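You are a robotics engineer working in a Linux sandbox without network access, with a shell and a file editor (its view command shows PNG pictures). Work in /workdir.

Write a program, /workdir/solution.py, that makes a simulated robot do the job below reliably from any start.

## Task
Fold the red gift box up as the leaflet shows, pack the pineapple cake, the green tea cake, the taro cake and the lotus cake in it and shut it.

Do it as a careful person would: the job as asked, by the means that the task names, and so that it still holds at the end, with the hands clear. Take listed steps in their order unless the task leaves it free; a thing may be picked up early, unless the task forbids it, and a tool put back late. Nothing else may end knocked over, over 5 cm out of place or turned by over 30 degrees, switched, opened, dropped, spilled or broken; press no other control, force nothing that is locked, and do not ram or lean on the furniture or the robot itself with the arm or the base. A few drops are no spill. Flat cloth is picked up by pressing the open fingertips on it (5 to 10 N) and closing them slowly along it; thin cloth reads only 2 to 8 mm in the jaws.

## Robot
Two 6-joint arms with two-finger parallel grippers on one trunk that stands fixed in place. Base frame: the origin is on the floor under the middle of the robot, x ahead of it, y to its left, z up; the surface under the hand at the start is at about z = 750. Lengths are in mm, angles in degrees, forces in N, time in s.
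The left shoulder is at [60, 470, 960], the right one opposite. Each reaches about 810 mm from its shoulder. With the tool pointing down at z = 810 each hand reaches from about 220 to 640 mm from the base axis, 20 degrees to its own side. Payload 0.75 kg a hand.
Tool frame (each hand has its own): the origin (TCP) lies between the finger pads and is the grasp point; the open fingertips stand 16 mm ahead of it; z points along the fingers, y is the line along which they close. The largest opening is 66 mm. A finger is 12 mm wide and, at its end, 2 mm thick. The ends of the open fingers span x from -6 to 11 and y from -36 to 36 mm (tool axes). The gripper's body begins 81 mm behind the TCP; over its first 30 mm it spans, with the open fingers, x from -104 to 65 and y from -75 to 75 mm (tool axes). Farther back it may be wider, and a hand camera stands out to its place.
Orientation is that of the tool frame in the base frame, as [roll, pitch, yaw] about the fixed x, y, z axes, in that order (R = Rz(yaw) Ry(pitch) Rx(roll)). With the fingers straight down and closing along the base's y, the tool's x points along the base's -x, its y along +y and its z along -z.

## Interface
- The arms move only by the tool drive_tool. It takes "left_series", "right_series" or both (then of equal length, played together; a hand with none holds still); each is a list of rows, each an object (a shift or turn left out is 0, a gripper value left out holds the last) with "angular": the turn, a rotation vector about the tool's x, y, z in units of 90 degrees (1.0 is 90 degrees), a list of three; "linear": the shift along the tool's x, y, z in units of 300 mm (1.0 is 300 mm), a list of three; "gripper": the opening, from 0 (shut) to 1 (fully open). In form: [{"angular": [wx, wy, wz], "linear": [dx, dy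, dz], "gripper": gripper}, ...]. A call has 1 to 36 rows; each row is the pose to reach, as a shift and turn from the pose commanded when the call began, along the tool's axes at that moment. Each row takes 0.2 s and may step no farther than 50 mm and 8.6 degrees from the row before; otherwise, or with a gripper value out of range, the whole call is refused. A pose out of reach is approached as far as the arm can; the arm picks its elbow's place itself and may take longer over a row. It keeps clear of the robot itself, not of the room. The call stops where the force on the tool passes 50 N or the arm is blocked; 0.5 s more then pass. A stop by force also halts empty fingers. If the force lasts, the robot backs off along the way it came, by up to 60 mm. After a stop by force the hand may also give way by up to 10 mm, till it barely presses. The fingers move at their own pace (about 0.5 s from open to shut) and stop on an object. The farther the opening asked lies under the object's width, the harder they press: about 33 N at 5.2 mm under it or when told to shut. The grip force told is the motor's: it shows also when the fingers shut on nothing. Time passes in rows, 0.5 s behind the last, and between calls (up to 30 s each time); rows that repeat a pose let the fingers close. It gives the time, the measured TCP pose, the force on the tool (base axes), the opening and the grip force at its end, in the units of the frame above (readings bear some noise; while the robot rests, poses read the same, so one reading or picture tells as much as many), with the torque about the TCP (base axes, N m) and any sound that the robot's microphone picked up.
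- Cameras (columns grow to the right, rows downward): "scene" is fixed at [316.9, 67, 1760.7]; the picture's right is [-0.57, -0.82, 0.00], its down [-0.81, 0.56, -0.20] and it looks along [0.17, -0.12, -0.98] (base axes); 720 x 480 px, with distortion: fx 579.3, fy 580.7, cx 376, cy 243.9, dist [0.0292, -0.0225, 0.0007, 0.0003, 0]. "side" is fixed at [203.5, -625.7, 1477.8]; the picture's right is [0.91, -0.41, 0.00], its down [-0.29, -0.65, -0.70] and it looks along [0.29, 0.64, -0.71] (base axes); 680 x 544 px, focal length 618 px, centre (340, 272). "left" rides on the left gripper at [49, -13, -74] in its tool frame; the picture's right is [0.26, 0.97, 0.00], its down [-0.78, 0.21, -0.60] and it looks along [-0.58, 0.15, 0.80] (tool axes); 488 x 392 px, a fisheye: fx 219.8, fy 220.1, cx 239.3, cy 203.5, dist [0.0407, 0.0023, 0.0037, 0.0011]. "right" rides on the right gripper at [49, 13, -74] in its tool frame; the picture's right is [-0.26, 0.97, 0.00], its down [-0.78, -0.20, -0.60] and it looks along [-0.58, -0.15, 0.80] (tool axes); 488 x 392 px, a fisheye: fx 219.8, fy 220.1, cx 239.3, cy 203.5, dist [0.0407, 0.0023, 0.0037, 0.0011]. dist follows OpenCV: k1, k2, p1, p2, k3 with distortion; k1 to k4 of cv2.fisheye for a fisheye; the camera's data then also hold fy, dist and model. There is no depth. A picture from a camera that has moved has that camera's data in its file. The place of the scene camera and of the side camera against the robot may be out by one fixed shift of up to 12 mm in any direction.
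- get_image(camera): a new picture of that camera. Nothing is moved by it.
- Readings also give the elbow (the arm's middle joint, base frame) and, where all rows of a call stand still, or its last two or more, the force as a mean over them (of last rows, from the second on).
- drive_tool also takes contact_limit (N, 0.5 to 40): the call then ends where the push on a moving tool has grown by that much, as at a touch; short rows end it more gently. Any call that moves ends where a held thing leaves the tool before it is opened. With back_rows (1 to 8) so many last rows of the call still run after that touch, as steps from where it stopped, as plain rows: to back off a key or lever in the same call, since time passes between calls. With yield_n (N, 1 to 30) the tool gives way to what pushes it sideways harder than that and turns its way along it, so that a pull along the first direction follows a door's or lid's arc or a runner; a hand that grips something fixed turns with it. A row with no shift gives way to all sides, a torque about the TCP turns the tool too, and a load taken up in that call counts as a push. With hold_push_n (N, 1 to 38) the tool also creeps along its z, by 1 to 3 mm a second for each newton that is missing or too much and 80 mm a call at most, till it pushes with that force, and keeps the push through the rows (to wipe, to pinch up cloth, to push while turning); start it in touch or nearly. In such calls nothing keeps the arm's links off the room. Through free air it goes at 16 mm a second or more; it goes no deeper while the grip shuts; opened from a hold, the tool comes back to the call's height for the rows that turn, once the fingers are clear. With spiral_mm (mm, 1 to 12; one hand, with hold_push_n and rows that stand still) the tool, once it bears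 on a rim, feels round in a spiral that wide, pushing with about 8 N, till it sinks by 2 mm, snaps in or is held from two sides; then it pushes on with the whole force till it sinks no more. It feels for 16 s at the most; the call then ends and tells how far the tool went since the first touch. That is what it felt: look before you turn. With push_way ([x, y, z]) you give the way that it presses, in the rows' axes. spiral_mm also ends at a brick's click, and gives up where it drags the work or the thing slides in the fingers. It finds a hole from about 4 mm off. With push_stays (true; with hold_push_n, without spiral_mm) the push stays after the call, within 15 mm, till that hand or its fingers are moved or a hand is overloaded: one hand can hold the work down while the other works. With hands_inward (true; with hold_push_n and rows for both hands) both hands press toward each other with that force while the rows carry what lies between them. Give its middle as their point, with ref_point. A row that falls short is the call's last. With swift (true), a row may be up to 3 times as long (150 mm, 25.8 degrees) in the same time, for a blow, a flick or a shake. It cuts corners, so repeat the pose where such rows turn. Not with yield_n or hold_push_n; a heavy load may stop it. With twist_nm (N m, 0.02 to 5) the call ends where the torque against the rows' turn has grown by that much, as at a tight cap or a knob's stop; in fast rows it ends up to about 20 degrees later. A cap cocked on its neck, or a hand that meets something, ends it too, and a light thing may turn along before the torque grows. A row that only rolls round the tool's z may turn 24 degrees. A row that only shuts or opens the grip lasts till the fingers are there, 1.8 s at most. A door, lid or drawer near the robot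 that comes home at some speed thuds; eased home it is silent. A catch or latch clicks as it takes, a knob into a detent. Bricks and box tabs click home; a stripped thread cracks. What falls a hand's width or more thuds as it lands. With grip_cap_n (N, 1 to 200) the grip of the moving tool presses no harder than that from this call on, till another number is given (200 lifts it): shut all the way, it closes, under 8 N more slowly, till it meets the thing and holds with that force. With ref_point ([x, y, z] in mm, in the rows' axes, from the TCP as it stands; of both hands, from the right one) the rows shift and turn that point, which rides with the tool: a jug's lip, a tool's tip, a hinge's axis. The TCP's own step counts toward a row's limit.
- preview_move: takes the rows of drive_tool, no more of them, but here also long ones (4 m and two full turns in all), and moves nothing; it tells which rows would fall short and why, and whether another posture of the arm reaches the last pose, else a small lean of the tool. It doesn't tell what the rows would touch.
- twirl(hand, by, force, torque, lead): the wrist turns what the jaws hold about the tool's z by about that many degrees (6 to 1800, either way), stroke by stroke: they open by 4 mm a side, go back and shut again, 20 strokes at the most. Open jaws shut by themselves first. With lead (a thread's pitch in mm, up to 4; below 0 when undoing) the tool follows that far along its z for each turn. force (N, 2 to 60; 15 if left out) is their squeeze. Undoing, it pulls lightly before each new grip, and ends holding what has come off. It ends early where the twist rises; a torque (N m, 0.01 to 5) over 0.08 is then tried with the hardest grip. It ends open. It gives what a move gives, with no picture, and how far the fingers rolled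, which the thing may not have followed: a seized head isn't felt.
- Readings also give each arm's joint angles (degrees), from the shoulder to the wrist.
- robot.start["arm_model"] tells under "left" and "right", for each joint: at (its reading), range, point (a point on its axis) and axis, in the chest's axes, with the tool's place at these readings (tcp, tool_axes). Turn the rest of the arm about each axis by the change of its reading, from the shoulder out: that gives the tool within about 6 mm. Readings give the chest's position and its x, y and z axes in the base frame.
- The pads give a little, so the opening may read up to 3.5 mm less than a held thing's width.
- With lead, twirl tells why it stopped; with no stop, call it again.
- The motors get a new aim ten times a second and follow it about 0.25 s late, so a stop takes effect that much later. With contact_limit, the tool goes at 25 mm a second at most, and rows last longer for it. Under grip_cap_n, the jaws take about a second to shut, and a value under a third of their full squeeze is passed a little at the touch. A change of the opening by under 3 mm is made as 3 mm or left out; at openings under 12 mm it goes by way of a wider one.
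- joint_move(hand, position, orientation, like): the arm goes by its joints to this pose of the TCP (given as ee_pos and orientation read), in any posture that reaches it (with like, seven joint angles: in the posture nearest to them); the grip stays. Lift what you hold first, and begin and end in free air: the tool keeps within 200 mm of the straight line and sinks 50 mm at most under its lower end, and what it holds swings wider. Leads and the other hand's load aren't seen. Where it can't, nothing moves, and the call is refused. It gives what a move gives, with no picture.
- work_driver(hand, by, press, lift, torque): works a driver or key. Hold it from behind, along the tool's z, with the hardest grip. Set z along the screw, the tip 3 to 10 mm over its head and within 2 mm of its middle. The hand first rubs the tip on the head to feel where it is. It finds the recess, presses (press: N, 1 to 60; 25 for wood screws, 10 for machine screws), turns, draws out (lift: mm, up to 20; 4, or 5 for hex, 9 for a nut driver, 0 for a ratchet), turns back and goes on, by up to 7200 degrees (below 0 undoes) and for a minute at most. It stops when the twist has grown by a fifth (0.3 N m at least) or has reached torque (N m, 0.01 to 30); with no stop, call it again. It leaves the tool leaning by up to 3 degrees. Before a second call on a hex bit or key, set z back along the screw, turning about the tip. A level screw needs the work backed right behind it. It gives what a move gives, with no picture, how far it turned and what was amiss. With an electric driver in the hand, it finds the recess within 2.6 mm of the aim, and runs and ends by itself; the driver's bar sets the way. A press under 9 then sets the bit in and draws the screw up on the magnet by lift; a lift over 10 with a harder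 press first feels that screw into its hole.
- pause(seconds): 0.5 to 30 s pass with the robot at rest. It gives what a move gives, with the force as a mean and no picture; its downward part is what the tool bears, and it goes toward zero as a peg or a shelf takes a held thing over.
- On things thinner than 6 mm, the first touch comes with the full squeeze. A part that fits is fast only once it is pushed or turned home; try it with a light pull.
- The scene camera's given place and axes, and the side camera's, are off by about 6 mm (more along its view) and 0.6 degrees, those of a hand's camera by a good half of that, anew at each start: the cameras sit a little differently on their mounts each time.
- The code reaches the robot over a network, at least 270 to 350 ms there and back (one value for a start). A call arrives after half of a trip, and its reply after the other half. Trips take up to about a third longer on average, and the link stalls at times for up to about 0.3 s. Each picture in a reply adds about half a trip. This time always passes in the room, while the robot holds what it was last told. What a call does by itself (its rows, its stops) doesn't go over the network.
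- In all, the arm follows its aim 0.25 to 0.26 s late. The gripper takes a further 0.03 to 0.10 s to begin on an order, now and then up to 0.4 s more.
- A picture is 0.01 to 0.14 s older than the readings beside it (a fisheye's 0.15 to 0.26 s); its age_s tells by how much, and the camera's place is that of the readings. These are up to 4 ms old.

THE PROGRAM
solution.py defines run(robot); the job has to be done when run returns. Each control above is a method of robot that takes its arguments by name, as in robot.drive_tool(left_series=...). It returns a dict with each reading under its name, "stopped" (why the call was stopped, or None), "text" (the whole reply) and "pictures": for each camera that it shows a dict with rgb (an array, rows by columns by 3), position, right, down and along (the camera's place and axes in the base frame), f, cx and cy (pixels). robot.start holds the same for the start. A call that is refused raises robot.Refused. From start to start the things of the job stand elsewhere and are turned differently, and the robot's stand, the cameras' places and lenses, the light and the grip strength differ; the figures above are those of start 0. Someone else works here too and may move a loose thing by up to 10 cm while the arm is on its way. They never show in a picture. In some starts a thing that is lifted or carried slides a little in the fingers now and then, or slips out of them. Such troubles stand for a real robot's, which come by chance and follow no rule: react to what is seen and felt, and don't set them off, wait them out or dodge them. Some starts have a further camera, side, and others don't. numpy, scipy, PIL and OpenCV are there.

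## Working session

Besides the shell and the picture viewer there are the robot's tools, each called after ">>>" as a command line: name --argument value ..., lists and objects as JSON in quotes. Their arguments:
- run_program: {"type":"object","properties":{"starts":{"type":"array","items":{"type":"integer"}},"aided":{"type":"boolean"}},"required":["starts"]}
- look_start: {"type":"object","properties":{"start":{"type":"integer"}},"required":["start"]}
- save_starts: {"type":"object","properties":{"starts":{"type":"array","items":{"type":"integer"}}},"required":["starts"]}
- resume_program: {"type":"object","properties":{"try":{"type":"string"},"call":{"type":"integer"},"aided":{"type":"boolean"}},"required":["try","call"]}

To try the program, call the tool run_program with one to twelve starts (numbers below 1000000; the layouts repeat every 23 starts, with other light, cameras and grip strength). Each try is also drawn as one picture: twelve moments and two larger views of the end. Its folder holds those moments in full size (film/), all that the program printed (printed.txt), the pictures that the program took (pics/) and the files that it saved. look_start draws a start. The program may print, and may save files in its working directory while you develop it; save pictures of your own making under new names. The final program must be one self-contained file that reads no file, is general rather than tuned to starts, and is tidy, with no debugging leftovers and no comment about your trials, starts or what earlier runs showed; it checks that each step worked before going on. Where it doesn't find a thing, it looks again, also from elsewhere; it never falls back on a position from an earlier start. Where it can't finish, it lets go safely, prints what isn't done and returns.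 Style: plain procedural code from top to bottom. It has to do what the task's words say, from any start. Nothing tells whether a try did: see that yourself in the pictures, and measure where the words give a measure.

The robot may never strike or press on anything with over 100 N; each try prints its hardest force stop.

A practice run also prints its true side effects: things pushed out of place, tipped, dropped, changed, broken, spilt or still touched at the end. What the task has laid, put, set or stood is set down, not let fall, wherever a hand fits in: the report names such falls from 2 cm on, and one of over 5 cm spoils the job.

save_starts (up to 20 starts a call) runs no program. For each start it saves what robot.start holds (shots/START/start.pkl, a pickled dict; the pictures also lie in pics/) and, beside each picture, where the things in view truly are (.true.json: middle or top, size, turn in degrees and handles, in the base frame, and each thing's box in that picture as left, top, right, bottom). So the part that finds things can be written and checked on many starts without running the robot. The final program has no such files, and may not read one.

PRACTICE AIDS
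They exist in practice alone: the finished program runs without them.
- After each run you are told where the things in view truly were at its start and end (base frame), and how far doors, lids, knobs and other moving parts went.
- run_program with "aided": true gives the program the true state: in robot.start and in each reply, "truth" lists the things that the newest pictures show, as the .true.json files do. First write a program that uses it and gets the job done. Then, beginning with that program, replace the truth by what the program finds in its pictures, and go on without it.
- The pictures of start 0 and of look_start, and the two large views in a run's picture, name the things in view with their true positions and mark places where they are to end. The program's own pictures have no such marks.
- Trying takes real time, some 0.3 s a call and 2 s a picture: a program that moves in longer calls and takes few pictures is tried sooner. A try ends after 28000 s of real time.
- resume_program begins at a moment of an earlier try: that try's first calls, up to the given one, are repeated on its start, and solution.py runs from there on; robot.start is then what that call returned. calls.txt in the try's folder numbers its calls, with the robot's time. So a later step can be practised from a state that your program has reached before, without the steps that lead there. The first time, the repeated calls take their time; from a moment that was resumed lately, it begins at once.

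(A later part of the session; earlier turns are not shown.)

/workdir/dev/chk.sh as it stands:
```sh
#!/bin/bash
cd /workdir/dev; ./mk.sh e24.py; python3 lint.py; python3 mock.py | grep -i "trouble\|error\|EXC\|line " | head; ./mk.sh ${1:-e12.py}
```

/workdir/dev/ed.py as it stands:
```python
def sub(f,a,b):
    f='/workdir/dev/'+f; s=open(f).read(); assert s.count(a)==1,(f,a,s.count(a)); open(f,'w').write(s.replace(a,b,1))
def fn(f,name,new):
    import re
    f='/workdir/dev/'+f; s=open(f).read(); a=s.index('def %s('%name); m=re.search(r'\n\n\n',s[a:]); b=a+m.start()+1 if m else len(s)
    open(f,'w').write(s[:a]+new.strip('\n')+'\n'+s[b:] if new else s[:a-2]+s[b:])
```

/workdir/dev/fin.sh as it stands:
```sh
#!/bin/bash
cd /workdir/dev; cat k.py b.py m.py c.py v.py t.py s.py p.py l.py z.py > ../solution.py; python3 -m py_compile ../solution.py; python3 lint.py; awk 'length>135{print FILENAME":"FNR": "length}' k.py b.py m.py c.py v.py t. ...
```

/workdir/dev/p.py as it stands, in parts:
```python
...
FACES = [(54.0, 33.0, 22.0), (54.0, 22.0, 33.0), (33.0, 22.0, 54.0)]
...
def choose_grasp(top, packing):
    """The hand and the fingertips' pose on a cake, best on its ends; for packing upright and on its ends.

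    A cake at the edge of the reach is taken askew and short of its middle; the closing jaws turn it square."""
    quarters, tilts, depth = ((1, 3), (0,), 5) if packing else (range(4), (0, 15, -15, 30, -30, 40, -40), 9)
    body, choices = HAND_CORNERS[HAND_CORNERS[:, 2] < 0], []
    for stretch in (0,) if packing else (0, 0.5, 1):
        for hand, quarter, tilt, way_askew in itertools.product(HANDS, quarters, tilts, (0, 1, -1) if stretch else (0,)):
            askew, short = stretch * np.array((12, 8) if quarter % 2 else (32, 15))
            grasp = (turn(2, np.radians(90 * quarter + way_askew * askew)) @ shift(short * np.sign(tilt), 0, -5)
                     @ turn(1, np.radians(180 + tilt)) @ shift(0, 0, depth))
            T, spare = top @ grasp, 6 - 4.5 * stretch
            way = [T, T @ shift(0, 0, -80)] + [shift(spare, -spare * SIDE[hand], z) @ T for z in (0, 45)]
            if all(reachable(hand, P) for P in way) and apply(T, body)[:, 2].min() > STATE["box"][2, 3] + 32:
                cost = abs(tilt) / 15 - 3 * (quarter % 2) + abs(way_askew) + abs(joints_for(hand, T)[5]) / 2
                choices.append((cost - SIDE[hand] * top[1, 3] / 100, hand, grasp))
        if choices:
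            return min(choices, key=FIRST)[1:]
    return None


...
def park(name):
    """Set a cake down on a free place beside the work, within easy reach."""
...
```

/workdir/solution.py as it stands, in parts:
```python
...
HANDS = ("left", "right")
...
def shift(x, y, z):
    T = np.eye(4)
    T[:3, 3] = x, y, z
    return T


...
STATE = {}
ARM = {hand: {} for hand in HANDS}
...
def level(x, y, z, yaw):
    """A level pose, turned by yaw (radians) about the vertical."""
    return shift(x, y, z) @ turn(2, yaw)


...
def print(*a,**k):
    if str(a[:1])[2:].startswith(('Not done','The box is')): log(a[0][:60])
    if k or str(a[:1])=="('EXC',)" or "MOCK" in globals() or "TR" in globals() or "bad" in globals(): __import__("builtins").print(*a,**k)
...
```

```bash
cd /workdir && cut -c1-200 runs/205_*/log.txt
```

```text
>> 2 find_blank
> survey [np.int64(8), np.int64(8)] call 45
found (10s, 8 pics) p[342. 438.] err [ 2.6 -0.8] 0  g[340. 558.] err [ 2.3 -0.8] -1  t[ 361. -421.] err [2.  0.9] 0  l[637. -61.] err [1.7 0.1] 0 
>> 55 trial
  near lotus [636. -61.] err [1.2 0. ] 0 
= lifted [ -0.5   2.2 -11.9] [0.98, 0.21, 0.0] ([635.0, -63.0, 797.0], 100.0, 0) w 55.7
= down ([559.0, -136.0, 765.0], 100.0, 0) w 65.8
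--- 1 1
>> 77 trial
TROUBLE the lotus cake is out of reach ['trial:2065', 'pick:1489']
#0 trouble:  | box 420 152 755 -68 t0
found (7s, 8 pics) l[ 562. -136.] err [2.7 0.1] 0 
--- 0 1
>> 96 trial
TROUBLE the lotus cake is out of reach ['trial:2065', 'pick:1489']
#1 trouble:  | box 420 152 755 -68 t0
found (7s, 8 pics) l[ 562. -136.] err [2.7 0.1] 1 
--- 0 -1
>> 113 trial
  near lotus [ 561. -138.] err [ 1.6 -2.1] 0 
   ! 121 stopped in row 3 (right hand): the held thing left the tool; the commanded pose is now the measured one
TROUBLE stopped in row 3 (right hand): the held thing left the tool; the commanded pose is now the measured one ['trial:2065', 'pick:1510', 'move:393', 'send:2004', 'send:369']
#2 trouble:  | box 420 152 755 -68 t0
found (7s, 8 pics) l[ 563. -129.] err [2.3 0. ] 0 
--- 1 -1
>> 142 trial
  near lotus [ 563. -129.] err [1.9 0.2] 0 
= lifted [  0.5   2.2 -11.9] [0.98, -0.21, 0.0] ([563.0, -127.0, 796.0], 67.0, 0) w 55.1
= down ([563.0, -127.0, 765.0], 67.0, 0) w 66.0
--- 0 0
>> 162 trial
  near lotus [ 565. -128.] err [ 2.  -0.5] 0 
= lifted [ -9.2   0.  -11.9] [0.0, 1.0, 0.0] ([562.0, -126.0, 798.0], 66.0, 0) w 32.0
= down ([563.0, -124.0, 765.0], 67.0, 0) w 66.0
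--- 0 -1
>> 184 trial
TROUBLE the lotus cake is out of reach ['trial:2065', 'pick:1489']
#3 trouble:  | box 420 152 755 -68 t0
found (7s, 8 pics) l[ 566. -125.] err [ 2.9 -0.9] 0 
--- 0 1
>> 203 trial
  near lotus [ 566. -126.] err [ 3. -2.] 0 
   ! 214 stopped in row 4 (right hand): the held thing left the tool; the commanded pose is now the measured one
TROUBLE stopped in row 4 (right hand): the held thing left the tool; the commanded pose is now the measured one ['trial:2065', 'pick:1510', 'move:393', 'send:2004', 'send:369']
#4 trouble:  | box 420 152 755 -68 t0
found (7s, 8 pics) l[ 565. -115.] err [2.6 0.1] 0 
CHECKPOINT end call 235
```

```bash
cd /workdir/dev && cat > fin4.py <<'EOF'
from ed import *
sub('p.py','is taken askew and short of its middle; the closing jaws turn it square.','is taken a little askew and short of its middle.')
sub('p.py','else (32, 15))','else (18, 15))')
EOF
PYTHONPATH=. python3 fin4.py; ./chk.sh; ./fin.sh; python3 an57.py | sed -n '1p;$p'; cat > an58.py <<'EOF'
# can park() find a way from every far grasp?
exec(open('/workdir/solution.py').read())
for h in HANDS: ARM[h].update(base=np.eye(4),offsets=np.zeros(6))
STATE.update(box=level(420,152,750,-1.2),bench=level(405,-30,750,0),table=np.zeros((180,300)))
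STATE['table'][60:]=100
def move(*a,**k): pass
set_down=release=move
def pick(name,packing):
    top=STATE['cakes'][name][0]; h,g=choose_grasp(top,packing); ARM[h]['aim']=shift(0,0,34)@top@g; return h,g
rng=np.random.default_rng(1); res={}
for k in range(150):
    a=rng.uniform(0.2,0.7); r=rng.uniform(660,725); s=rng.choice([1,-1])
    top=level(60+r*np.cos(a),s*(470-r*np.sin(a)),772,rng.uniform(0,3.14)) if k<110 else level(rng.uniform(225,260),s*rng.uniform(100,450),772,rng.uniform(0,3.14))
    if choose_grasp(top,False) is None: o='none'
    else:
        STATE['cakes']={'lotus':(top,FACES[0]),'taro':(level(359,-422,772,0),FACES[0]),'p':(level(339,439,772,0),FACES[0])}
        try: park('lotus'); o='ok' if choose_grasp(STATE['cakes']['lotus'][0],True) else 'parked, not upright'
        except Trouble as e: o=str(e)
    res[k<110,o]=res.get((k<110,o),0)+1
print(res)
EOF
python3 an58.py
```

```text
undefined set() unused set()
undefined set() unused set()
1938 ../solution.py
c6beabda826b821742c0d2459532070f  ../solution.py
0 725; 15 725; 30 720; 45 705; 60 710; 75 720; 90 720; 
15 1104 [(217, 235), (211, 251), (230, 263), (204, 300), (191, 385), (596, 706), (611, 719), (717, 720), (743, 729), (706, 733), (692, 734), (688, 737), (680, 740), (677, 741), (730, 752)]
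{(True, 'ok'): 99, (True, 'none'): 11, (False, 'ok'): 38, (False, 'none'): 2}
```

>>> run_program --starts '[1111,1112,1113,1114,1115,1116,1117,1118,1119,1120,1121,1122]'

```text
start 1111: the program ran to its end; ended at 1307 s after 633 calls; force stops 0; side effects: none; picture: runs/206_start1111/film.png
truly, at the start (base frame, mm): red gift box middle [411.0, 58.0, 753.0], turned -169.0 degrees; pineapple cake middle [373.0, 391.0, 762.0], turned -165.0 degrees; red gift box inside top [411.0, 54.0, 754.0], turned -169.0 degrees; green tea cake middle [296.0, 235.0, 762.0], turned 136.0 degrees; taro cake middle [631.0, -230.0, 762.0], turned 41.0 degrees; lotus cake middle [378.0, -290.0, 762.0], turned -42.0 degrees; red gift box left front ear middle [502.0, 156.0, 753.0], turned to -0.0 degrees (shut 90.0, open 0.0); red gift box front wall middle [396.0, 137.0, 753.0], turned to 0.0 degrees (shut 90.0, open 0.0); red gift box right back ear middle [319.0, -40.0, 753.0], turned to 0.0 degrees (shut 90.0, open 0.0); red gift box right front ear middle [289.0, 116.0, 753.0], turned to -0.0 degrees (shut 90.0, open 0.0); red gift box right lid wing middle [346.0, -118.0, 753.0], turned to 0.0 degrees (shut 90.0, open 0.0); red gift box left outer wall middle [524.0, 79.0, 753.0], turned to -0.0 degrees (shut 90.0, open 0.0); red gift box right wall top middle [268.0, 31.0, 753.0], turned to -0.0 degrees (shut 90.0, open 0.0); red gift box right inner wall middle [239.0, 26.0, 753.0], turned to -0.0 degrees (shut 90.0, open 0.0); red gift box right outer wall middle [297.0, 37.0, 753.0], turned to -0.0 degrees (shut 90.0, open 0.0); red gift box left wall top middle [553.0, 85.0, 753.0], turned to 0.0 degrees (shut 90.0, open 0.0)
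truly, at the end (base frame, mm): red gift box right wall top middle [420.0, 110.0, 805.0], turned to 93.4 degrees (shut 90.0, open 0.0); red gift box left wall top middle [419.0, -60.0, 805.0], turned to 93.2 degrees (shut 90.0, open 0.0); red gift box right outer wall middle [420.0, 114.0, 779.0], turned to 89.5 degrees (shut 90.0, open 0.0); red gift box right lid wing middle [419.0, 102.0, 784.0], turned to 88.8 degrees (shut 90.0, open 0.0); red gift box right inner wall middle [420.0, 106.0, 779.0], turned to 85.8 degrees (shut 90.0, open 0.0); red gift box left outer wall middle [419.0, -63.0, 779.0], turned to 89.5 degrees (shut 90.0, open 0.0); red gift box left lid wing middle [418.0, -52.0, 784.0], turned to 88.8 degrees (shut 90.0, open 0.0); red gift box left inner wall middle [419.0, -56.0, 779.0], turned to 86.0 degrees (shut 90.0, open 0.0); red gift box lid middle [419.0, 25.0, 803.0], turned to 91.5 degrees (shut 90.0, open 0.0); red gift box back wall middle [366.0, 25.0, 779.0], turned to 91.0 degrees (shut 90.0, open 0.0); red gift box front wall middle [473.0, 25.0, 779.0], turned to 89.5 degrees (shut 90.0, open 0.0)
truly, parts that move: red gift box left front ear turns from 90 (shut) to 0 (open) degrees: -0 at the start, -46.1 to 152.5 on the way, 89.5 at the end; red gift box front wall turns from 90 (shut) to 0 (open) degrees: 0 at the start, 0 to 152.9 on the way, 89.5 at the end; red gift box right back ear turns from 90 (shut) to 0 (open) degrees: 0 at the start, -33.5 to 161.5 on the way, 89.5 at the end; red gift box right front ear turns from 90 (shut) to 0 (open) degrees: -0 at the start, -46.1 to 155 on the way, 89.4 at the end; red gift box right lid wing turns from 90 (shut) to 0 (open) degrees: 0 at the start, 0 to 97 on the way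, 88.8 at the end; red gift box left outer wall turns from 90 (shut) to 0 (open) degrees: -0 at the start, -0 to 90.5 on the way, 89.5 at the end; red gift box right wall top turns from 90 (shut) to 0 (open) degrees: -0 at the start, -2.4 to 95.1 on the way, 93.4 at the end; red gift box right inner wall turns from 90 (shut) to 0 (open) degrees: -0 at the start, -0 to 134.2 on the way, 85.8 at the end
The box is folded, packed and shut.

start 1112: the program ran to its end; ended at 1400 s after 680 calls; force stops 0; side effects: none; picture: runs/206_start1112/film.png
truly, at the start (base frame, mm): red gift box middle [376.0, -95.0, 750.0], turned -3.0 degrees; pineapple cake middle [340.0, 262.0, 760.0], turned 91.0 degrees; red gift box inside top [376.0, -91.0, 752.0], turned -3.0 degrees; green tea cake middle [547.0, 113.0, 760.0], turned 47.0 degrees; taro cake middle [385.0, -346.0, 760.0], turned -118.0 degrees; lotus cake middle [495.0, -254.0, 760.0], turned 103.0 degrees; red gift box right front ear middle [481.0, -179.0, 750.0], turned to -0.0 degrees (shut 90.0, open 0.0); red gift box front wall middle [373.0, -176.0, 750.0], turned to 0.0 degrees (shut 90.0, open 0.0); red gift box left lid wing middle [287.0, 69.0, 750.0], turned to 0.0 degrees (shut 90.0, open 0.0); red gift box left back ear middle [271.0, -12.0, 750.0], turned to 0.0 degrees (shut 90.0, open 0.0); red gift box lid middle [383.0, 64.0, 750.0], turned to -0.0 degrees (shut 90.0, open 0.0); red gift box back wall middle [380.0, -15.0, 750.0], turned to -0.0 degrees (shut 90.0, open 0.0); red gift box tuck flap middle [386.0, 139.0, 750.0], turned to -0.0 degrees (shut 90.0, open 0.0); red gift box left outer wall middle [261.0, -90.0, 750.0], turned to -0.0 degrees (shut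 90.0, open 0.0); red gift box left front ear middle [264.0, -170.0, 750.0], turned to -0.0 degrees (shut 90.0, open 0.0); red gift box right outer wall middle [491.0, -101.0, 750.0], turned to -0.0 degrees (shut 90.0, open 0.0)
truly, at the end (base frame, mm): red gift box left wall top middle [428.0, -59.0, 803.0], turned to 92.9 degrees (shut 90.0, open 0.0); red gift box right wall top middle [428.0, 111.0, 803.0], turned to 93.3 degrees (shut 90.0, open 0.0); red gift box left outer wall middle [428.0, -62.0, 777.0], turned to 89.5 degrees (shut 90.0, open 0.0); red gift box left lid wing middle [427.0, -51.0, 782.0], turned to 88.8 degrees (shut 90.0, open 0.0); red gift box left inner wall middle [428.0, -55.0, 777.0], turned to 86.3 degrees (shut 90.0, open 0.0); red gift box right outer wall middle [428.0, 115.0, 777.0], turned to 89.5 degrees (shut 90.0, open 0.0); red gift box right lid wing middle [428.0, 104.0, 782.0], turned to 88.8 degrees (shut 90.0, open 0.0); red gift box right inner wall middle [428.0, 108.0, 777.0], turned to 85.9 degrees (shut 90.0, open 0.0); red gift box lid middle [427.0, 26.0, 801.0], turned to 91.5 degrees (shut 90.0, open 0.0); red gift box back wall middle [374.0, 26.0, 777.0], turned to 91.0 degrees (shut 90.0, open 0.0); red gift box tuck flap middle [479.0, 26.0, 775.0], turned to 88.0 degrees (shut 90.0, open 0.0); red gift box front wall middle [482.0, 26.0, 776.0], turned to 89.4 degrees (shut 90.0, open 0.0); leaflet middle [723.0, -156.0, 881.0], turned -107.0 degrees
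truly, parts that move: red gift box right front ear turns from 90 (shut) to 0 (open) degrees: -0 at the start, -43 to 155.3 on the way, 89.4 at the end; red gift box front wall turns from 90 (shut) to 0 (open) degrees: 0 at the start, 0 to 151.9 on the way, 89.4 at the end; red gift box left lid wing turns from 90 (shut) to 0 (open) degrees: 0 at the start, 0 to 92.7 on the way, 88.8 at the end; red gift box left back ear turns from 90 (shut) to 0 (open) degrees: 0 at the start, -33.8 to 159.9 on the way, 89.5 at the end; red gift box lid turns from 90 (shut) to 0 (open) degrees: -0 at the start, -97.4 to 91.5 on the way, 91.5 at the end; red gift box back wall turns from 90 (shut) to 0 (open) degrees: -0 at the start, -1.6 to 159.8 on the way, 91 at the end; red gift box tuck flap turns from 90 (shut) to 0 (open) degrees: -0 at the start, -1.5 to 111 on the way, 88 at the end; red gift box left outer wall turns from 90 (shut) to 0 (open) degrees: -0 at the start, -0 to 90.5 on the way, 89.5 at the end
pack: the cake has slipped out of the fingers
The box is folded, packed and shut.

start 1113: the program ran to its end; ended at 1334 s after 647 calls; force stops 0; side effects: none; picture: runs/206_start1113/film.png
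truly, at the start (base frame, mm): red gift box middle [341.0, 117.0, 742.0], turned -70.0 degrees; pineapple cake middle [498.0, 358.0, 751.0], turned 29.0 degrees; red gift box inside top [345.0, 119.0, 743.0], turned -70.0 degrees; green tea cake middle [398.0, 380.0, 751.0], turned 122.0 degrees; taro cake middle [307.0, -188.0, 751.0], turned 107.0 degrees; lotus cake middle [450.0, -161.0, 751.0], turned 150.0 degrees; red gift box right front ear middle [304.0, -12.0, 742.0], turned to -0.0 degrees (shut 90.0, open 0.0); red gift box right outer wall middle [381.0, 9.0, 742.0], turned to -0.0 degrees (shut 90.0, open 0.0); red gift box right wall top middle [391.0, -19.0, 742.0], turned to 0.0 degrees (shut 90.0, open 0.0); red gift box left inner wall middle [281.0, 281.0, 742.0], turned to 0.0 degrees (shut 90.0, open 0.0); red gift box left back ear middle [378.0, 246.0, 742.0], turned to 0.0 degrees (shut 90.0, open 0.0); red gift box right inner wall middle [401.0, -46.0, 742.0], turned to 0.0 degrees (shut 90.0, open 0.0); red gift box left wall top middle [291.0, 253.0, 742.0], turned to 0.0 degrees (shut 90.0, open 0.0); red gift box front wall middle [266.0, 89.0, 742.0], turned to 0.0 degrees (shut 90.0, open 0.0); red gift box left outer wall middle [301.0, 225.0, 742.0], turned to -0.0 degrees (shut 90.0, open 0.0); red gift box left lid wing middle [458.0, 263.0, 742.0], turned to 0.0 degrees (shut 90.0, open 0.0)
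truly, at the end (base frame, mm): red gift box right wall top middle [426.0, 113.0, 795.0], turned to 93.3 degrees (shut 90.0, open 0.0); red gift box left wall top middle [423.0, -58.0, 795.0], turned to 92.9 degrees (shut 90.0, open 0.0); red gift box right outer wall middle [426.0, 116.0, 768.0], turned to 89.5 degrees (shut 90.0, open 0.0); red gift box left outer wall middle [423.0, -61.0, 768.0], turned to 89.5 degrees (shut 90.0, open 0.0); red gift box right lid wing middle [426.0, 105.0, 773.0], turned to 88.8 degrees (shut 90.0, open 0.0); red gift box left lid wing middle [423.0, -50.0, 773.0], turned to 88.8 degrees (shut 90.0, open 0.0); red gift box right inner wall middle [426.0, 109.0, 768.0], turned to 85.9 degrees (shut 90.0, open 0.0); red gift box left inner wall middle [423.0, -54.0, 768.0], turned to 86.4 degrees (shut 90.0, open 0.0); red gift box lid middle [424.0, 27.0, 792.0], turned to 91.4 degrees (shut 90.0, open 0.0); red gift box back wall middle [371.0, 28.0, 768.0], turned to 91.1 degrees (shut 90.0, open 0.0); red gift box front wall middle [479.0, 26.0, 768.0], turned to 89.3 degrees (shut 90.0, open 0.0); leaflet middle [724.0, 224.0, 873.0], turned -74.0 degrees
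truly, parts that move: red gift box right front ear turns from 90 (shut) to 0 (open) degrees: -0 at the start, -46.8 to 155.8 on the way, 89.5 at the end; red gift box right outer wall turns from 90 (shut) to 0 (open) degrees: -0 at the start, -0.3 to 90.5 on the way, 89.5 at the end; red gift box right wall top turns from 90 (shut) to 0 (open) degrees: 0 at the start, 0 to 94.8 on the way, 93.3 at the end; red gift box left inner wall turns from 90 (shut) to 0 (open) degrees: 0 at the start, -0.5 to 130.8 on the way, 86.4 at the end; red gift box left back ear turns from 90 (shut) to 0 (open) degrees: 0 at the start, -34 to 158.8 on the way, 89.5 at the end; red gift box right inner wall turns from 90 (shut) to 0 (open) degrees: 0 at the start, -0.1 to 120.2 on the way, 85.9 at the end; red gift box left wall top turns from 90 (shut) to 0 (open) degrees: 0 at the start, -2.7 to 94.7 on the way, 92.9 at the end; red gift box front wall turns from 90 (shut) to 0 (open) degrees: 0 at the start, 0 to 152.8 on the way, 89.3 at the end
The box is folded, packed and shut.

start 1114: the program ran to its end; ended at 1228 s after 585 calls; force stops 0; side effects: none; picture: runs/206_start1114/film.png
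truly, at the start (base frame, mm): red gift box middle [355.0, -42.0, 751.0], turned -85.0 degrees; pineapple cake middle [434.0, 206.0, 761.0], turned -139.0 degrees; red gift box inside top [359.0, -42.0, 753.0], turned -85.0 degrees; green tea cake middle [305.0, 324.0, 761.0], turned 130.0 degrees; taro cake middle [466.0, -296.0, 761.0], turned -160.0 degrees; lotus cake middle [537.0, -450.0, 761.0], turned -170.0 degrees; red gift box left outer wall middle [346.0, 72.0, 751.0], turned to -0.0 degrees (shut 90.0, open 0.0); red gift box left wall top middle [344.0, 102.0, 751.0], turned to 0.0 degrees (shut 90.0, open 0.0); red gift box left inner wall middle [341.0, 131.0, 751.0], turned to 0.0 degrees (shut 90.0, open 0.0); red gift box left back ear middle [426.0, 72.0, 751.0], turned to 0.0 degrees (shut 90.0, open 0.0); red gift box left front ear middle [268.0, 59.0, 751.0], turned to -0.0 degrees (shut 90.0, open 0.0); red gift box back wall middle [436.0, -36.0, 751.0], turned to -0.0 degrees (shut 90.0, open 0.0); red gift box front wall middle [275.0, -49.0, 751.0], turned to 0.0 degrees (shut 90.0, open 0.0); red gift box right wall top middle [367.0, -187.0, 751.0], turned to 0.0 degrees (shut 90.0, open 0.0); red gift box right inner wall middle [369.0, -216.0, 751.0], turned to 0.0 degrees (shut 90.0, open 0.0); red gift box right outer wall middle [364.0, -157.0, 751.0], turned to -0.0 degrees (shut 90.0, open 0.0)
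truly, at the end (base frame, mm): red gift box left wall top middle [419.0, -62.0, 804.0], turned to 93.4 degrees (shut 90.0, open 0.0); red gift box right wall top middle [420.0, 109.0, 804.0], turned to 93.4 degrees (shut 90.0, open 0.0); red gift box left outer wall middle [419.0, -65.0, 778.0], turned to 89.5 degrees (shut 90.0, open 0.0); red gift box left lid wing middle [419.0, -54.0, 783.0], turned to 88.8 degrees (shut 90.0, open 0.0); red gift box left inner wall middle [419.0, -58.0, 778.0], turned to 85.8 degrees (shut 90.0, open 0.0); red gift box right outer wall middle [420.0, 112.0, 778.0], turned to 89.5 degrees (shut 90.0, open 0.0); red gift box right lid wing middle [420.0, 101.0, 783.0], turned to 88.8 degrees (shut 90.0, open 0.0); red gift box right inner wall middle [420.0, 105.0, 778.0], turned to 85.8 degrees (shut 90.0, open 0.0); red gift box lid middle [419.0, 23.0, 802.0], turned to 91.4 degrees (shut 90.0, open 0.0); red gift box back wall middle [366.0, 24.0, 778.0], turned to 91.1 degrees (shut 90.0, open 0.0); red gift box front wall middle [474.0, 23.0, 778.0], turned to 89.3 degrees (shut 90.0, open 0.0); leaflet middle [819.0, -93.0, 883.0], turned -96.0 degrees
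truly, parts that move: red gift box left outer wall turns from 90 (shut) to 0 (open) degrees: -0 at the start, -0 to 90.5 on the way, 89.5 at the end; red gift box left wall top turns from 90 (shut) to 0 (open) degrees: 0 at the start, -2.9 to 95.5 on the way, 93.4 at the end; red gift box left inner wall turns from 90 (shut) to 0 (open) degrees: 0 at the start, -0.5 to 117.2 on the way, 85.8 at the end; red gift box left back ear turns from 90 (shut) to 0 (open) degrees: 0 at the start, -35.2 to 161.6 on the way, 89.5 at the end; red gift box left front ear turns from 90 (shut) to 0 (open) degrees: -0 at the start, -45.8 to 154.2 on the way, 89.5 at the end; red gift box back wall turns from 90 (shut) to 0 (open) degrees: -0 at the start, -1.3 to 160.5 on the way, 91.1 at the end; red gift box front wall turns from 90 (shut) to 0 (open) degrees: 0 at the start, 0 to 152.4 on the way, 89.3 at the end; red gift box right wall top turns from 90 (shut) to 0 (open) degrees: 0 at the start, -2.7 to 95.1 on the way, 93.4 at the end
The box is folded, packed and shut.

start 1115: the program ran to its end; ended at 1279 s after 612 calls; force stops 0; side effects: none; picture: runs/206_start1115/film.png
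truly, at the start (base frame, mm): red gift box middle [436.0, 163.0, 747.0], turned 92.0 degrees; pineapple cake middle [311.0, 386.0, 757.0], turned 55.0 degrees; red gift box inside top [432.0, 163.0, 749.0], turned 92.0 degrees; green tea cake middle [538.0, 401.0, 757.0], turned 78.0 degrees; taro cake middle [335.0, -302.0, 757.0], turned -180.0 degrees; lotus cake middle [493.0, -225.0, 757.0], turned -133.0 degrees; red gift box right back ear middle [353.0, 269.0, 747.0], turned to 0.0 degrees (shut 90.0, open 0.0); red gift box right wall top middle [431.0, 308.0, 747.0], turned to 0.0 degrees (shut 90.0, open 0.0); red gift box right outer wall middle [432.0, 278.0, 747.0], turned to -0.0 degrees (shut 90.0, open 0.0); red gift box right inner wall middle [429.0, 337.0, 747.0], turned to 0.0 degrees (shut 90.0, open 0.0); red gift box right lid wing middle [272.0, 253.0, 747.0], turned to 0.0 degrees (shut 90.0, open 0.0); red gift box back wall middle [355.0, 160.0, 747.0], turned to -0.0 degrees (shut 90.0, open 0.0); red gift box lid middle [276.0, 157.0, 747.0], turned to -0.0 degrees (shut 90.0, open 0.0); red gift box left lid wing middle [279.0, 61.0, 747.0], turned to 0.0 degrees (shut 90.0, open 0.0); red gift box right front ear middle [511.0, 274.0, 747.0], turned to -0.0 degrees (shut 90.0, open 0.0); red gift box left back ear middle [361.0, 52.0, 747.0], turned to 0.0 degrees (shut 90.0, open 0.0)
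truly, at the end (base frame, mm): red gift box right wall top middle [419.0, 112.0, 800.0], turned to 93.0 degrees (shut 90.0, open 0.0); red gift box left wall top middle [419.0, -58.0, 800.0], turned to 93.5 degrees (shut 90.0, open 0.0); red gift box right outer wall middle [419.0, 115.0, 774.0], turned to 89.5 degrees (shut 90.0, open 0.0); red gift box right lid wing middle [419.0, 104.0, 779.0], turned to 88.8 degrees (shut 90.0, open 0.0); red gift box left outer wall middle [419.0, -62.0, 774.0], turned to 89.5 degrees (shut 90.0, open 0.0); red gift box right inner wall middle [419.0, 108.0, 774.0], turned to 86.3 degrees (shut 90.0, open 0.0); red gift box left lid wing middle [419.0, -51.0, 779.0], turned to 88.8 degrees (shut 90.0, open 0.0); red gift box left inner wall middle [419.0, -54.0, 774.0], turned to 85.7 degrees (shut 90.0, open 0.0); red gift box lid middle [419.0, 27.0, 798.0], turned to 91.5 degrees (shut 90.0, open 0.0); red gift box back wall middle [366.0, 27.0, 774.0], turned to 91.0 degrees (shut 90.0, open 0.0); red gift box front wall middle [473.0, 27.0, 774.0], turned to 89.4 degrees (shut 90.0, open 0.0); leaflet middle [787.0, 55.0, 878.0], turned -82.0 degrees
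truly, parts that move: red gift box right back ear turns from 90 (shut) to 0 (open) degrees: 0 at the start, -34 to 166.2 on the way, 89.5 at the end; red gift box right wall top turns from 90 (shut) to 0 (open) degrees: 0 at the start, -3.6 to 95.1 on the way, 93 at the end; red gift box right outer wall turns from 90 (shut) to 0 (open) degrees: -0 at the start, -0 to 90.6 on the way, 89.5 at the end; red gift box right inner wall turns from 90 (shut) to 0 (open) degrees: 0 at the start, -0.1 to 132 on the way, 86.3 at the end; red gift box right lid wing turns from 90 (shut) to 0 (open) degrees: 0 at the start, 0 to 93.7 on the way, 88.8 at the end; red gift box back wall turns from 90 (shut) to 0 (open) degrees: -0 at the start, -0 to 160 on the way, 91 at the end; red gift box lid turns from 90 (shut) to 0 (open) degrees: -0 at the start, -98.6 to 91.5 on the way, 91.5 at the end; red gift box left lid wing turns from 90 (shut) to 0 (open) degrees: 0 at the start, 0 to 89.1 on the way, 88.8 at the end
The box is folded, packed and shut.

start 1116: the program ran to its end; ended at 1370 s after 649 calls; force stops 0; side effects: none; picture: runs/206_start1116/film.png
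truly, at the start (base frame, mm): red gift box middle [402.0, 71.0, 747.0], turned -165.0 degrees; pineapple cake middle [415.0, 259.0, 757.0], turned -19.0 degrees; red gift box inside top [403.0, 68.0, 749.0], turned -165.0 degrees; green tea cake middle [322.0, 255.0, 757.0], turned -136.0 degrees; taro cake middle [494.0, -397.0, 757.0], turned 37.0 degrees; lotus cake middle [283.0, -105.0, 757.0], turned 113.0 degrees; red gift box front wall middle [381.0, 149.0, 747.0], turned to 0.0 degrees (shut 90.0, open 0.0); red gift box right front ear middle [276.0, 119.0, 747.0], turned to -0.0 degrees (shut 90.0, open 0.0); red gift box left front ear middle [485.0, 176.0, 747.0], turned to -0.0 degrees (shut 90.0, open 0.0); red gift box right outer wall middle [291.0, 41.0, 747.0], turned to -0.0 degrees (shut 90.0, open 0.0); red gift box left outer wall middle [513.0, 102.0, 747.0], turned to -0.0 degrees (shut 90.0, open 0.0); red gift box right wall top middle [262.0, 33.0, 747.0], turned to 0.0 degrees (shut 90.0, open 0.0); red gift box left wall top middle [541.0, 110.0, 747.0], turned to 0.0 degrees (shut 90.0, open 0.0); red gift box right lid wing middle [351.0, -109.0, 747.0], turned to 0.0 degrees (shut 90.0, open 0.0); red gift box back wall middle [423.0, -6.0, 747.0], turned to -0.0 degrees (shut 90.0, open 0.0); red gift box right inner wall middle [234.0, 25.0, 747.0], turned to 0.0 degrees (shut 90.0, open 0.0)
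truly, at the end (base frame, mm): red gift box left wall top middle [426.0, -61.0, 800.0], turned to 92.7 degrees (shut 90.0, open 0.0); red gift box right wall top middle [423.0, 109.0, 800.0], turned to 92.6 degrees (shut 90.0, open 0.0); red gift box left outer wall middle [426.0, -65.0, 774.0], turned to 89.5 degrees (shut 90.0, open 0.0); red gift box left lid wing middle [426.0, -54.0, 779.0], turned to 88.8 degrees (shut 90.0, open 0.0); red gift box left inner wall middle [426.0, -58.0, 774.0], turned to 86.5 degrees (shut 90.0, open 0.0); red gift box right outer wall middle [422.0, 112.0, 774.0], turned to 89.5 degrees (shut 90.0, open 0.0); red gift box right lid wing middle [422.0, 101.0, 779.0], turned to 88.8 degrees (shut 90.0, open 0.0); red gift box right inner wall middle [423.0, 105.0, 774.0], turned to 86.6 degrees (shut 90.0, open 0.0); red gift box lid middle [424.0, 24.0, 798.0], turned to 91.5 degrees (shut 90.0, open 0.0); red gift box back wall middle [371.0, 23.0, 774.0], turned to 91.0 degrees (shut 90.0, open 0.0); red gift box front wall middle [479.0, 25.0, 773.0], turned to 89.4 degrees (shut 90.0, open 0.0); leaflet middle [807.0, 16.0, 878.0], turned -91.0 degrees
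truly, parts that move: red gift box front wall turns from 90 (shut) to 0 (open) degrees: 0 at the start, 0 to 154.8 on the way, 89.4 at the end; red gift box right front ear turns from 90 (shut) to 0 (open) degrees: -0 at the start, -52.7 to 154 on the way, 89.4 at the end; red gift box left front ear turns from 90 (shut) to 0 (open) degrees: -0 at the start, -52.7 to 153.6 on the way, 89.5 at the end; red gift box right outer wall turns from 90 (shut) to 0 (open) degrees: -0 at the start, -0 to 90.7 on the way, 89.5 at the end; red gift box left outer wall turns from 90 (shut) to 0 (open) degrees: -0 at the start, -0 to 90.6 on the way, 89.5 at the end; red gift box right wall top turns from 90 (shut) to 0 (open) degrees: 0 at the start, -3.7 to 94.7 on the way, 92.6 at the end; red gift box left wall top turns from 90 (shut) to 0 (open) degrees: 0 at the start, -2.5 to 94.9 on the way, 92.7 at the end; red gift box right lid wing turns from 90 (shut) to 0 (open) degrees: 0 at the start, -1.7 to 103.4 on the way, 88.8 at the end
The box is folded, packed and shut.

start 1117: the program ran to its end; ended at 1552 s after 757 calls; force stops 0; side effects: none; picture: runs/206_start1117/film.png
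truly, at the start (base frame, mm): red gift box middle [399.0, -41.0, 743.0], turned 28.0 degrees; pineapple cake middle [561.0, 215.0, 753.0], turned -177.0 degrees; red gift box inside top [397.0, -38.0, 745.0], turned 28.0 degrees; green tea cake middle [367.0, 319.0, 753.0], turned -52.0 degrees; taro cake middle [366.0, -259.0, 753.0], turned -147.0 degrees; lotus cake middle [503.0, -405.0, 753.0], turned -41.0 degrees; red gift box right lid wing middle [410.0, 146.0, 743.0], turned to 0.0 degrees (shut 90.0, open 0.0); red gift box lid middle [326.0, 100.0, 743.0], turned to -0.0 degrees (shut 90.0, open 0.0); red gift box tuck flap middle [291.0, 167.0, 743.0], turned to -0.0 degrees (shut 90.0, open 0.0); red gift box right back ear middle [459.0, 79.0, 743.0], turned to 0.0 degrees (shut 90.0, open 0.0); red gift box left front ear middle [340.0, -161.0, 743.0], turned to -0.0 degrees (shut 90.0, open 0.0); red gift box back wall middle [362.0, 30.0, 743.0], turned to -0.0 degrees (shut 90.0, open 0.0); red gift box left outer wall middle [297.0, -94.0, 743.0], turned to -0.0 degrees (shut 90.0, open 0.0); red gift box left wall top middle [271.0, -108.0, 743.0], turned to 0.0 degrees (shut 90.0, open 0.0); red gift box left inner wall middle [245.0, -122.0, 743.0], turned to 0.0 degrees (shut 90.0, open 0.0); red gift box front wall middle [436.0, -112.0, 743.0], turned to 0.0 degrees (shut 90.0, open 0.0)
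truly, at the end (base frame, mm): red gift box right wall top middle [427.0, 116.0, 796.0], turned to 93.6 degrees (shut 90.0, open 0.0); red gift box left wall top middle [428.0, -55.0, 796.0], turned to 93.9 degrees (shut 90.0, open 0.0); red gift box right outer wall middle [427.0, 119.0, 770.0], turned to 89.5 degrees (shut 90.0, open 0.0); red gift box right lid wing middle [427.0, 108.0, 775.0], turned to 88.8 degrees (shut 90.0, open 0.0); red gift box left outer wall middle [428.0, -58.0, 770.0], turned to 89.5 degrees (shut 90.0, open 0.0); red gift box right inner wall middle [427.0, 112.0, 770.0], turned to 85.7 degrees (shut 90.0, open 0.0); red gift box left lid wing middle [428.0, -47.0, 775.0], turned to 88.8 degrees (shut 90.0, open 0.0); red gift box left inner wall middle [428.0, -51.0, 770.0], turned to 85.3 degrees (shut 90.0, open 0.0); red gift box lid middle [427.0, 30.0, 794.0], turned to 91.5 degrees (shut 90.0, open 0.0); red gift box back wall middle [374.0, 30.0, 770.0], turned to 91.0 degrees (shut 90.0, open 0.0); red gift box front wall middle [482.0, 31.0, 769.0], turned to 89.4 degrees (shut 90.0, open 0.0); leaflet middle [793.0, -58.0, 874.0], turned -79.0 degrees
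truly, parts that move: red gift box right lid wing turns from 90 (shut) to 0 (open) degrees: 0 at the start, 0 to 88.8 on the way, 88.8 at the end; red gift box lid turns from 90 (shut) to 0 (open) degrees: -0 at the start, -99.8 to 91.5 on the way, 91.5 at the end; red gift box tuck flap turns from 90 (shut) to 0 (open) degrees: -0 at the start, -1.5 to 116.6 on the way, 88 at the end; red gift box right back ear turns from 90 (shut) to 0 (open) degrees: 0 at the start, -71.4 to 168.2 on the way, 89.5 at the end; red gift box left front ear turns from 90 (shut) to 0 (open) degrees: -0 at the start, -62.3 to 154.7 on the way, 89.5 at the end; red gift box back wall turns from 90 (shut) to 0 (open) degrees: -0 at the start, -0.9 to 159.8 on the way, 91 at the end; red gift box left outer wall turns from 90 (shut) to 0 (open) degrees: -0 at the start, -0 to 90.5 on the way, 89.5 at the end; red gift box left wall top turns from 90 (shut) to 0 (open) degrees: 0 at the start, -1.4 to 95.2 on the way, 93.9 at the end
work_side: the side wall isn't in the fingers
The box is folded, packed and shut.

start 1118: the program ran to its end; ended at 1401 s after 679 calls; force stops 0; side effects: none; picture: runs/206_start1118/film.png
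truly, at the start (base frame, mm): red gift box middle [379.0, -52.0, 752.0], turned -49.0 degrees; pineapple cake middle [355.0, 192.0, 761.0], turned 87.0 degrees; red gift box inside top [382.0, -49.0, 753.0], turned -49.0 degrees; green tea cake middle [555.0, 318.0, 761.0], turned -67.0 degrees; taro cake middle [440.0, -352.0, 761.0], turned -4.0 degrees; lotus cake middle [358.0, -408.0, 761.0], turned 105.0 degrees; red gift box left wall top middle [285.0, 59.0, 752.0], turned to 0.0 degrees (shut 90.0, open 0.0); red gift box left inner wall middle [266.0, 81.0, 752.0], turned to 0.0 degrees (shut 90.0, open 0.0); red gift box left outer wall middle [305.0, 36.0, 752.0], turned to -0.0 degrees (shut 90.0, open 0.0); red gift box left front ear middle [249.0, -21.0, 752.0], turned to -0.0 degrees (shut 90.0, open 0.0); red gift box left back ear middle [369.0, 82.0, 752.0], turned to 0.0 degrees (shut 90.0, open 0.0); red gift box front wall middle [318.0, -104.0, 752.0], turned to 0.0 degrees (shut 90.0, open 0.0); red gift box right front ear middle [390.0, -185.0, 752.0], turned to -0.0 degrees (shut 90.0, open 0.0); red gift box back wall middle [441.0, 1.0, 752.0], turned to -0.0 degrees (shut 90.0, open 0.0); red gift box left lid wing middle [439.0, 126.0, 752.0], turned to 0.0 degrees (shut 90.0, open 0.0); red gift box right outer wall middle [454.0, -139.0, 752.0], turned to -0.0 degrees (shut 90.0, open 0.0)
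truly, at the end (base frame, mm): red gift box left wall top middle [415.0, -58.0, 805.0], turned to 93.4 degrees (shut 90.0, open 0.0); red gift box right wall top middle [416.0, 112.0, 805.0], turned to 93.3 degrees (shut 90.0, open 0.0); red gift box left outer wall middle [415.0, -62.0, 779.0], turned to 89.5 degrees (shut 90.0, open 0.0); red gift box left lid wing middle [415.0, -51.0, 783.0], turned to 88.8 degrees (shut 90.0, open 0.0); red gift box left inner wall middle [415.0, -55.0, 778.0], turned to 85.8 degrees (shut 90.0, open 0.0); red gift box right outer wall middle [416.0, 115.0, 779.0], turned to 89.5 degrees (shut 90.0, open 0.0); red gift box right lid wing middle [416.0, 104.0, 783.0], turned to 88.8 degrees (shut 90.0, open 0.0); red gift box right inner wall middle [416.0, 108.0, 779.0], turned to 85.9 degrees (shut 90.0, open 0.0); red gift box lid middle [415.0, 27.0, 803.0], turned to 91.4 degrees (shut 90.0, open 0.0); red gift box back wall middle [362.0, 27.0, 779.0], turned to 91.1 degrees (shut 90.0, open 0.0); red gift box front wall middle [470.0, 26.0, 778.0], turned to 89.4 degrees (shut 90.0, open 0.0); leaflet middle [777.0, 75.0, 883.0], turned -83.0 degrees
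truly, parts that move: red gift box left wall top turns from 90 (shut) to 0 (open) degrees: 0 at the start, -2.8 to 95.1 on the way, 93.4 at the end; red gift box left inner wall turns from 90 (shut) to 0 (open) degrees: 0 at the start, -0.6 to 132.9 on the way, 85.8 at the end; red gift box left outer wall turns from 90 (shut) to 0 (open) degrees: -0 at the start, -0 to 90.6 on the way, 89.5 at the end; red gift box left front ear turns from 90 (shut) to 0 (open) degrees: -0 at the start, -42.6 to 153.4 on the way, 89.5 at the end; red gift box left back ear turns from 90 (shut) to 0 (open) degrees: 0 at the start, -28.9 to 162.5 on the way, 89.5 at the end; red gift box front wall turns from 90 (shut) to 0 (open) degrees: 0 at the start, 0 to 151.8 on the way, 89.4 at the end; red gift box right front ear turns from 90 (shut) to 0 (open) degrees: -0 at the start, -42.6 to 154.7 on the way, 89.5 at the end; red gift box back wall turns from 90 (shut) to 0 (open) degrees: -0 at the start, -0.8 to 152.6 on the way, 91.1 at the end
pack: stopped in row 8 (left hand): the held thing left the tool; the commanded pose is now the measured one
The box is folded, packed and shut.

start 1119: the program ran to its end; ended at 1340 s after 644 calls; force stops 0; side effects: none; picture: runs/206_start1119/film.png
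truly, at the start (base frame, mm): red gift box middle [284.0, -51.0, 746.0], turned -125.0 degrees; pineapple cake middle [546.0, 19.0, 755.0], turned 162.0 degrees; red gift box inside top [287.0, -54.0, 747.0], turned -125.0 degrees; green tea cake middle [319.0, 355.0, 755.0], turned -17.0 degrees; taro cake middle [531.0, -360.0, 755.0], turned 35.0 degrees; lotus cake middle [359.0, -400.0, 755.0], turned 155.0 degrees; red gift box left wall top middle [368.0, 67.0, 746.0], turned to 0.0 degrees (shut 90.0, open 0.0); red gift box left outer wall middle [351.0, 42.0, 746.0], turned to -0.0 degrees (shut 90.0, open 0.0); red gift box left inner wall middle [385.0, 91.0, 746.0], turned to 0.0 degrees (shut 90.0, open 0.0); red gift box left front ear middle [282.0, 83.0, 746.0], turned to -0.0 degrees (shut 90.0, open 0.0); red gift box right lid wing middle [359.0, -223.0, 746.0], turned to 0.0 degrees (shut 90.0, open 0.0); red gift box left back ear middle [411.0, -9.0, 746.0], turned to 0.0 degrees (shut 90.0, open 0.0); red gift box right back ear middle [286.0, -186.0, 746.0], turned to 0.0 degrees (shut 90.0, open 0.0); red gift box lid middle [414.0, -144.0, 746.0], turned to -0.0 degrees (shut 90.0, open 0.0); red gift box back wall middle [350.0, -98.0, 746.0], turned to -0.0 degrees (shut 90.0, open 0.0); red gift box tuck flap middle [475.0, -187.0, 746.0], turned to -0.0 degrees (shut 90.0, open 0.0)
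truly, at the end (base frame, mm): red gift box right wall top middle [420.0, 107.0, 799.0], turned to 93.0 degrees (shut 90.0, open 0.0); red gift box left wall top middle [422.0, -63.0, 799.0], turned to 92.5 degrees (shut 90.0, open 0.0); red gift box right outer wall middle [420.0, 110.0, 773.0], turned to 89.5 degrees (shut 90.0, open 0.0); red gift box left outer wall middle [422.0, -67.0, 773.0], turned to 89.5 degrees (shut 90.0, open 0.0); red gift box right lid wing middle [420.0, 99.0, 777.0], turned to 88.8 degrees (shut 90.0, open 0.0); red gift box left lid wing middle [421.0, -56.0, 777.0], turned to 88.8 degrees (shut 90.0, open 0.0); red gift box right inner wall middle [420.0, 103.0, 773.0], turned to 86.2 degrees (shut 90.0, open 0.0); red gift box left inner wall middle [422.0, -60.0, 773.0], turned to 86.7 degrees (shut 90.0, open 0.0); red gift box lid middle [420.0, 22.0, 797.0], turned to 91.5 degrees (shut 90.0, open 0.0); red gift box back wall middle [367.0, 21.0, 773.0], turned to 91.0 degrees (shut 90.0, open 0.0); red gift box front wall middle [475.0, 22.0, 772.0], turned to 89.4 degrees (shut 90.0, open 0.0); leaflet middle [721.0, -157.0, 877.0], turned -85.0 degrees
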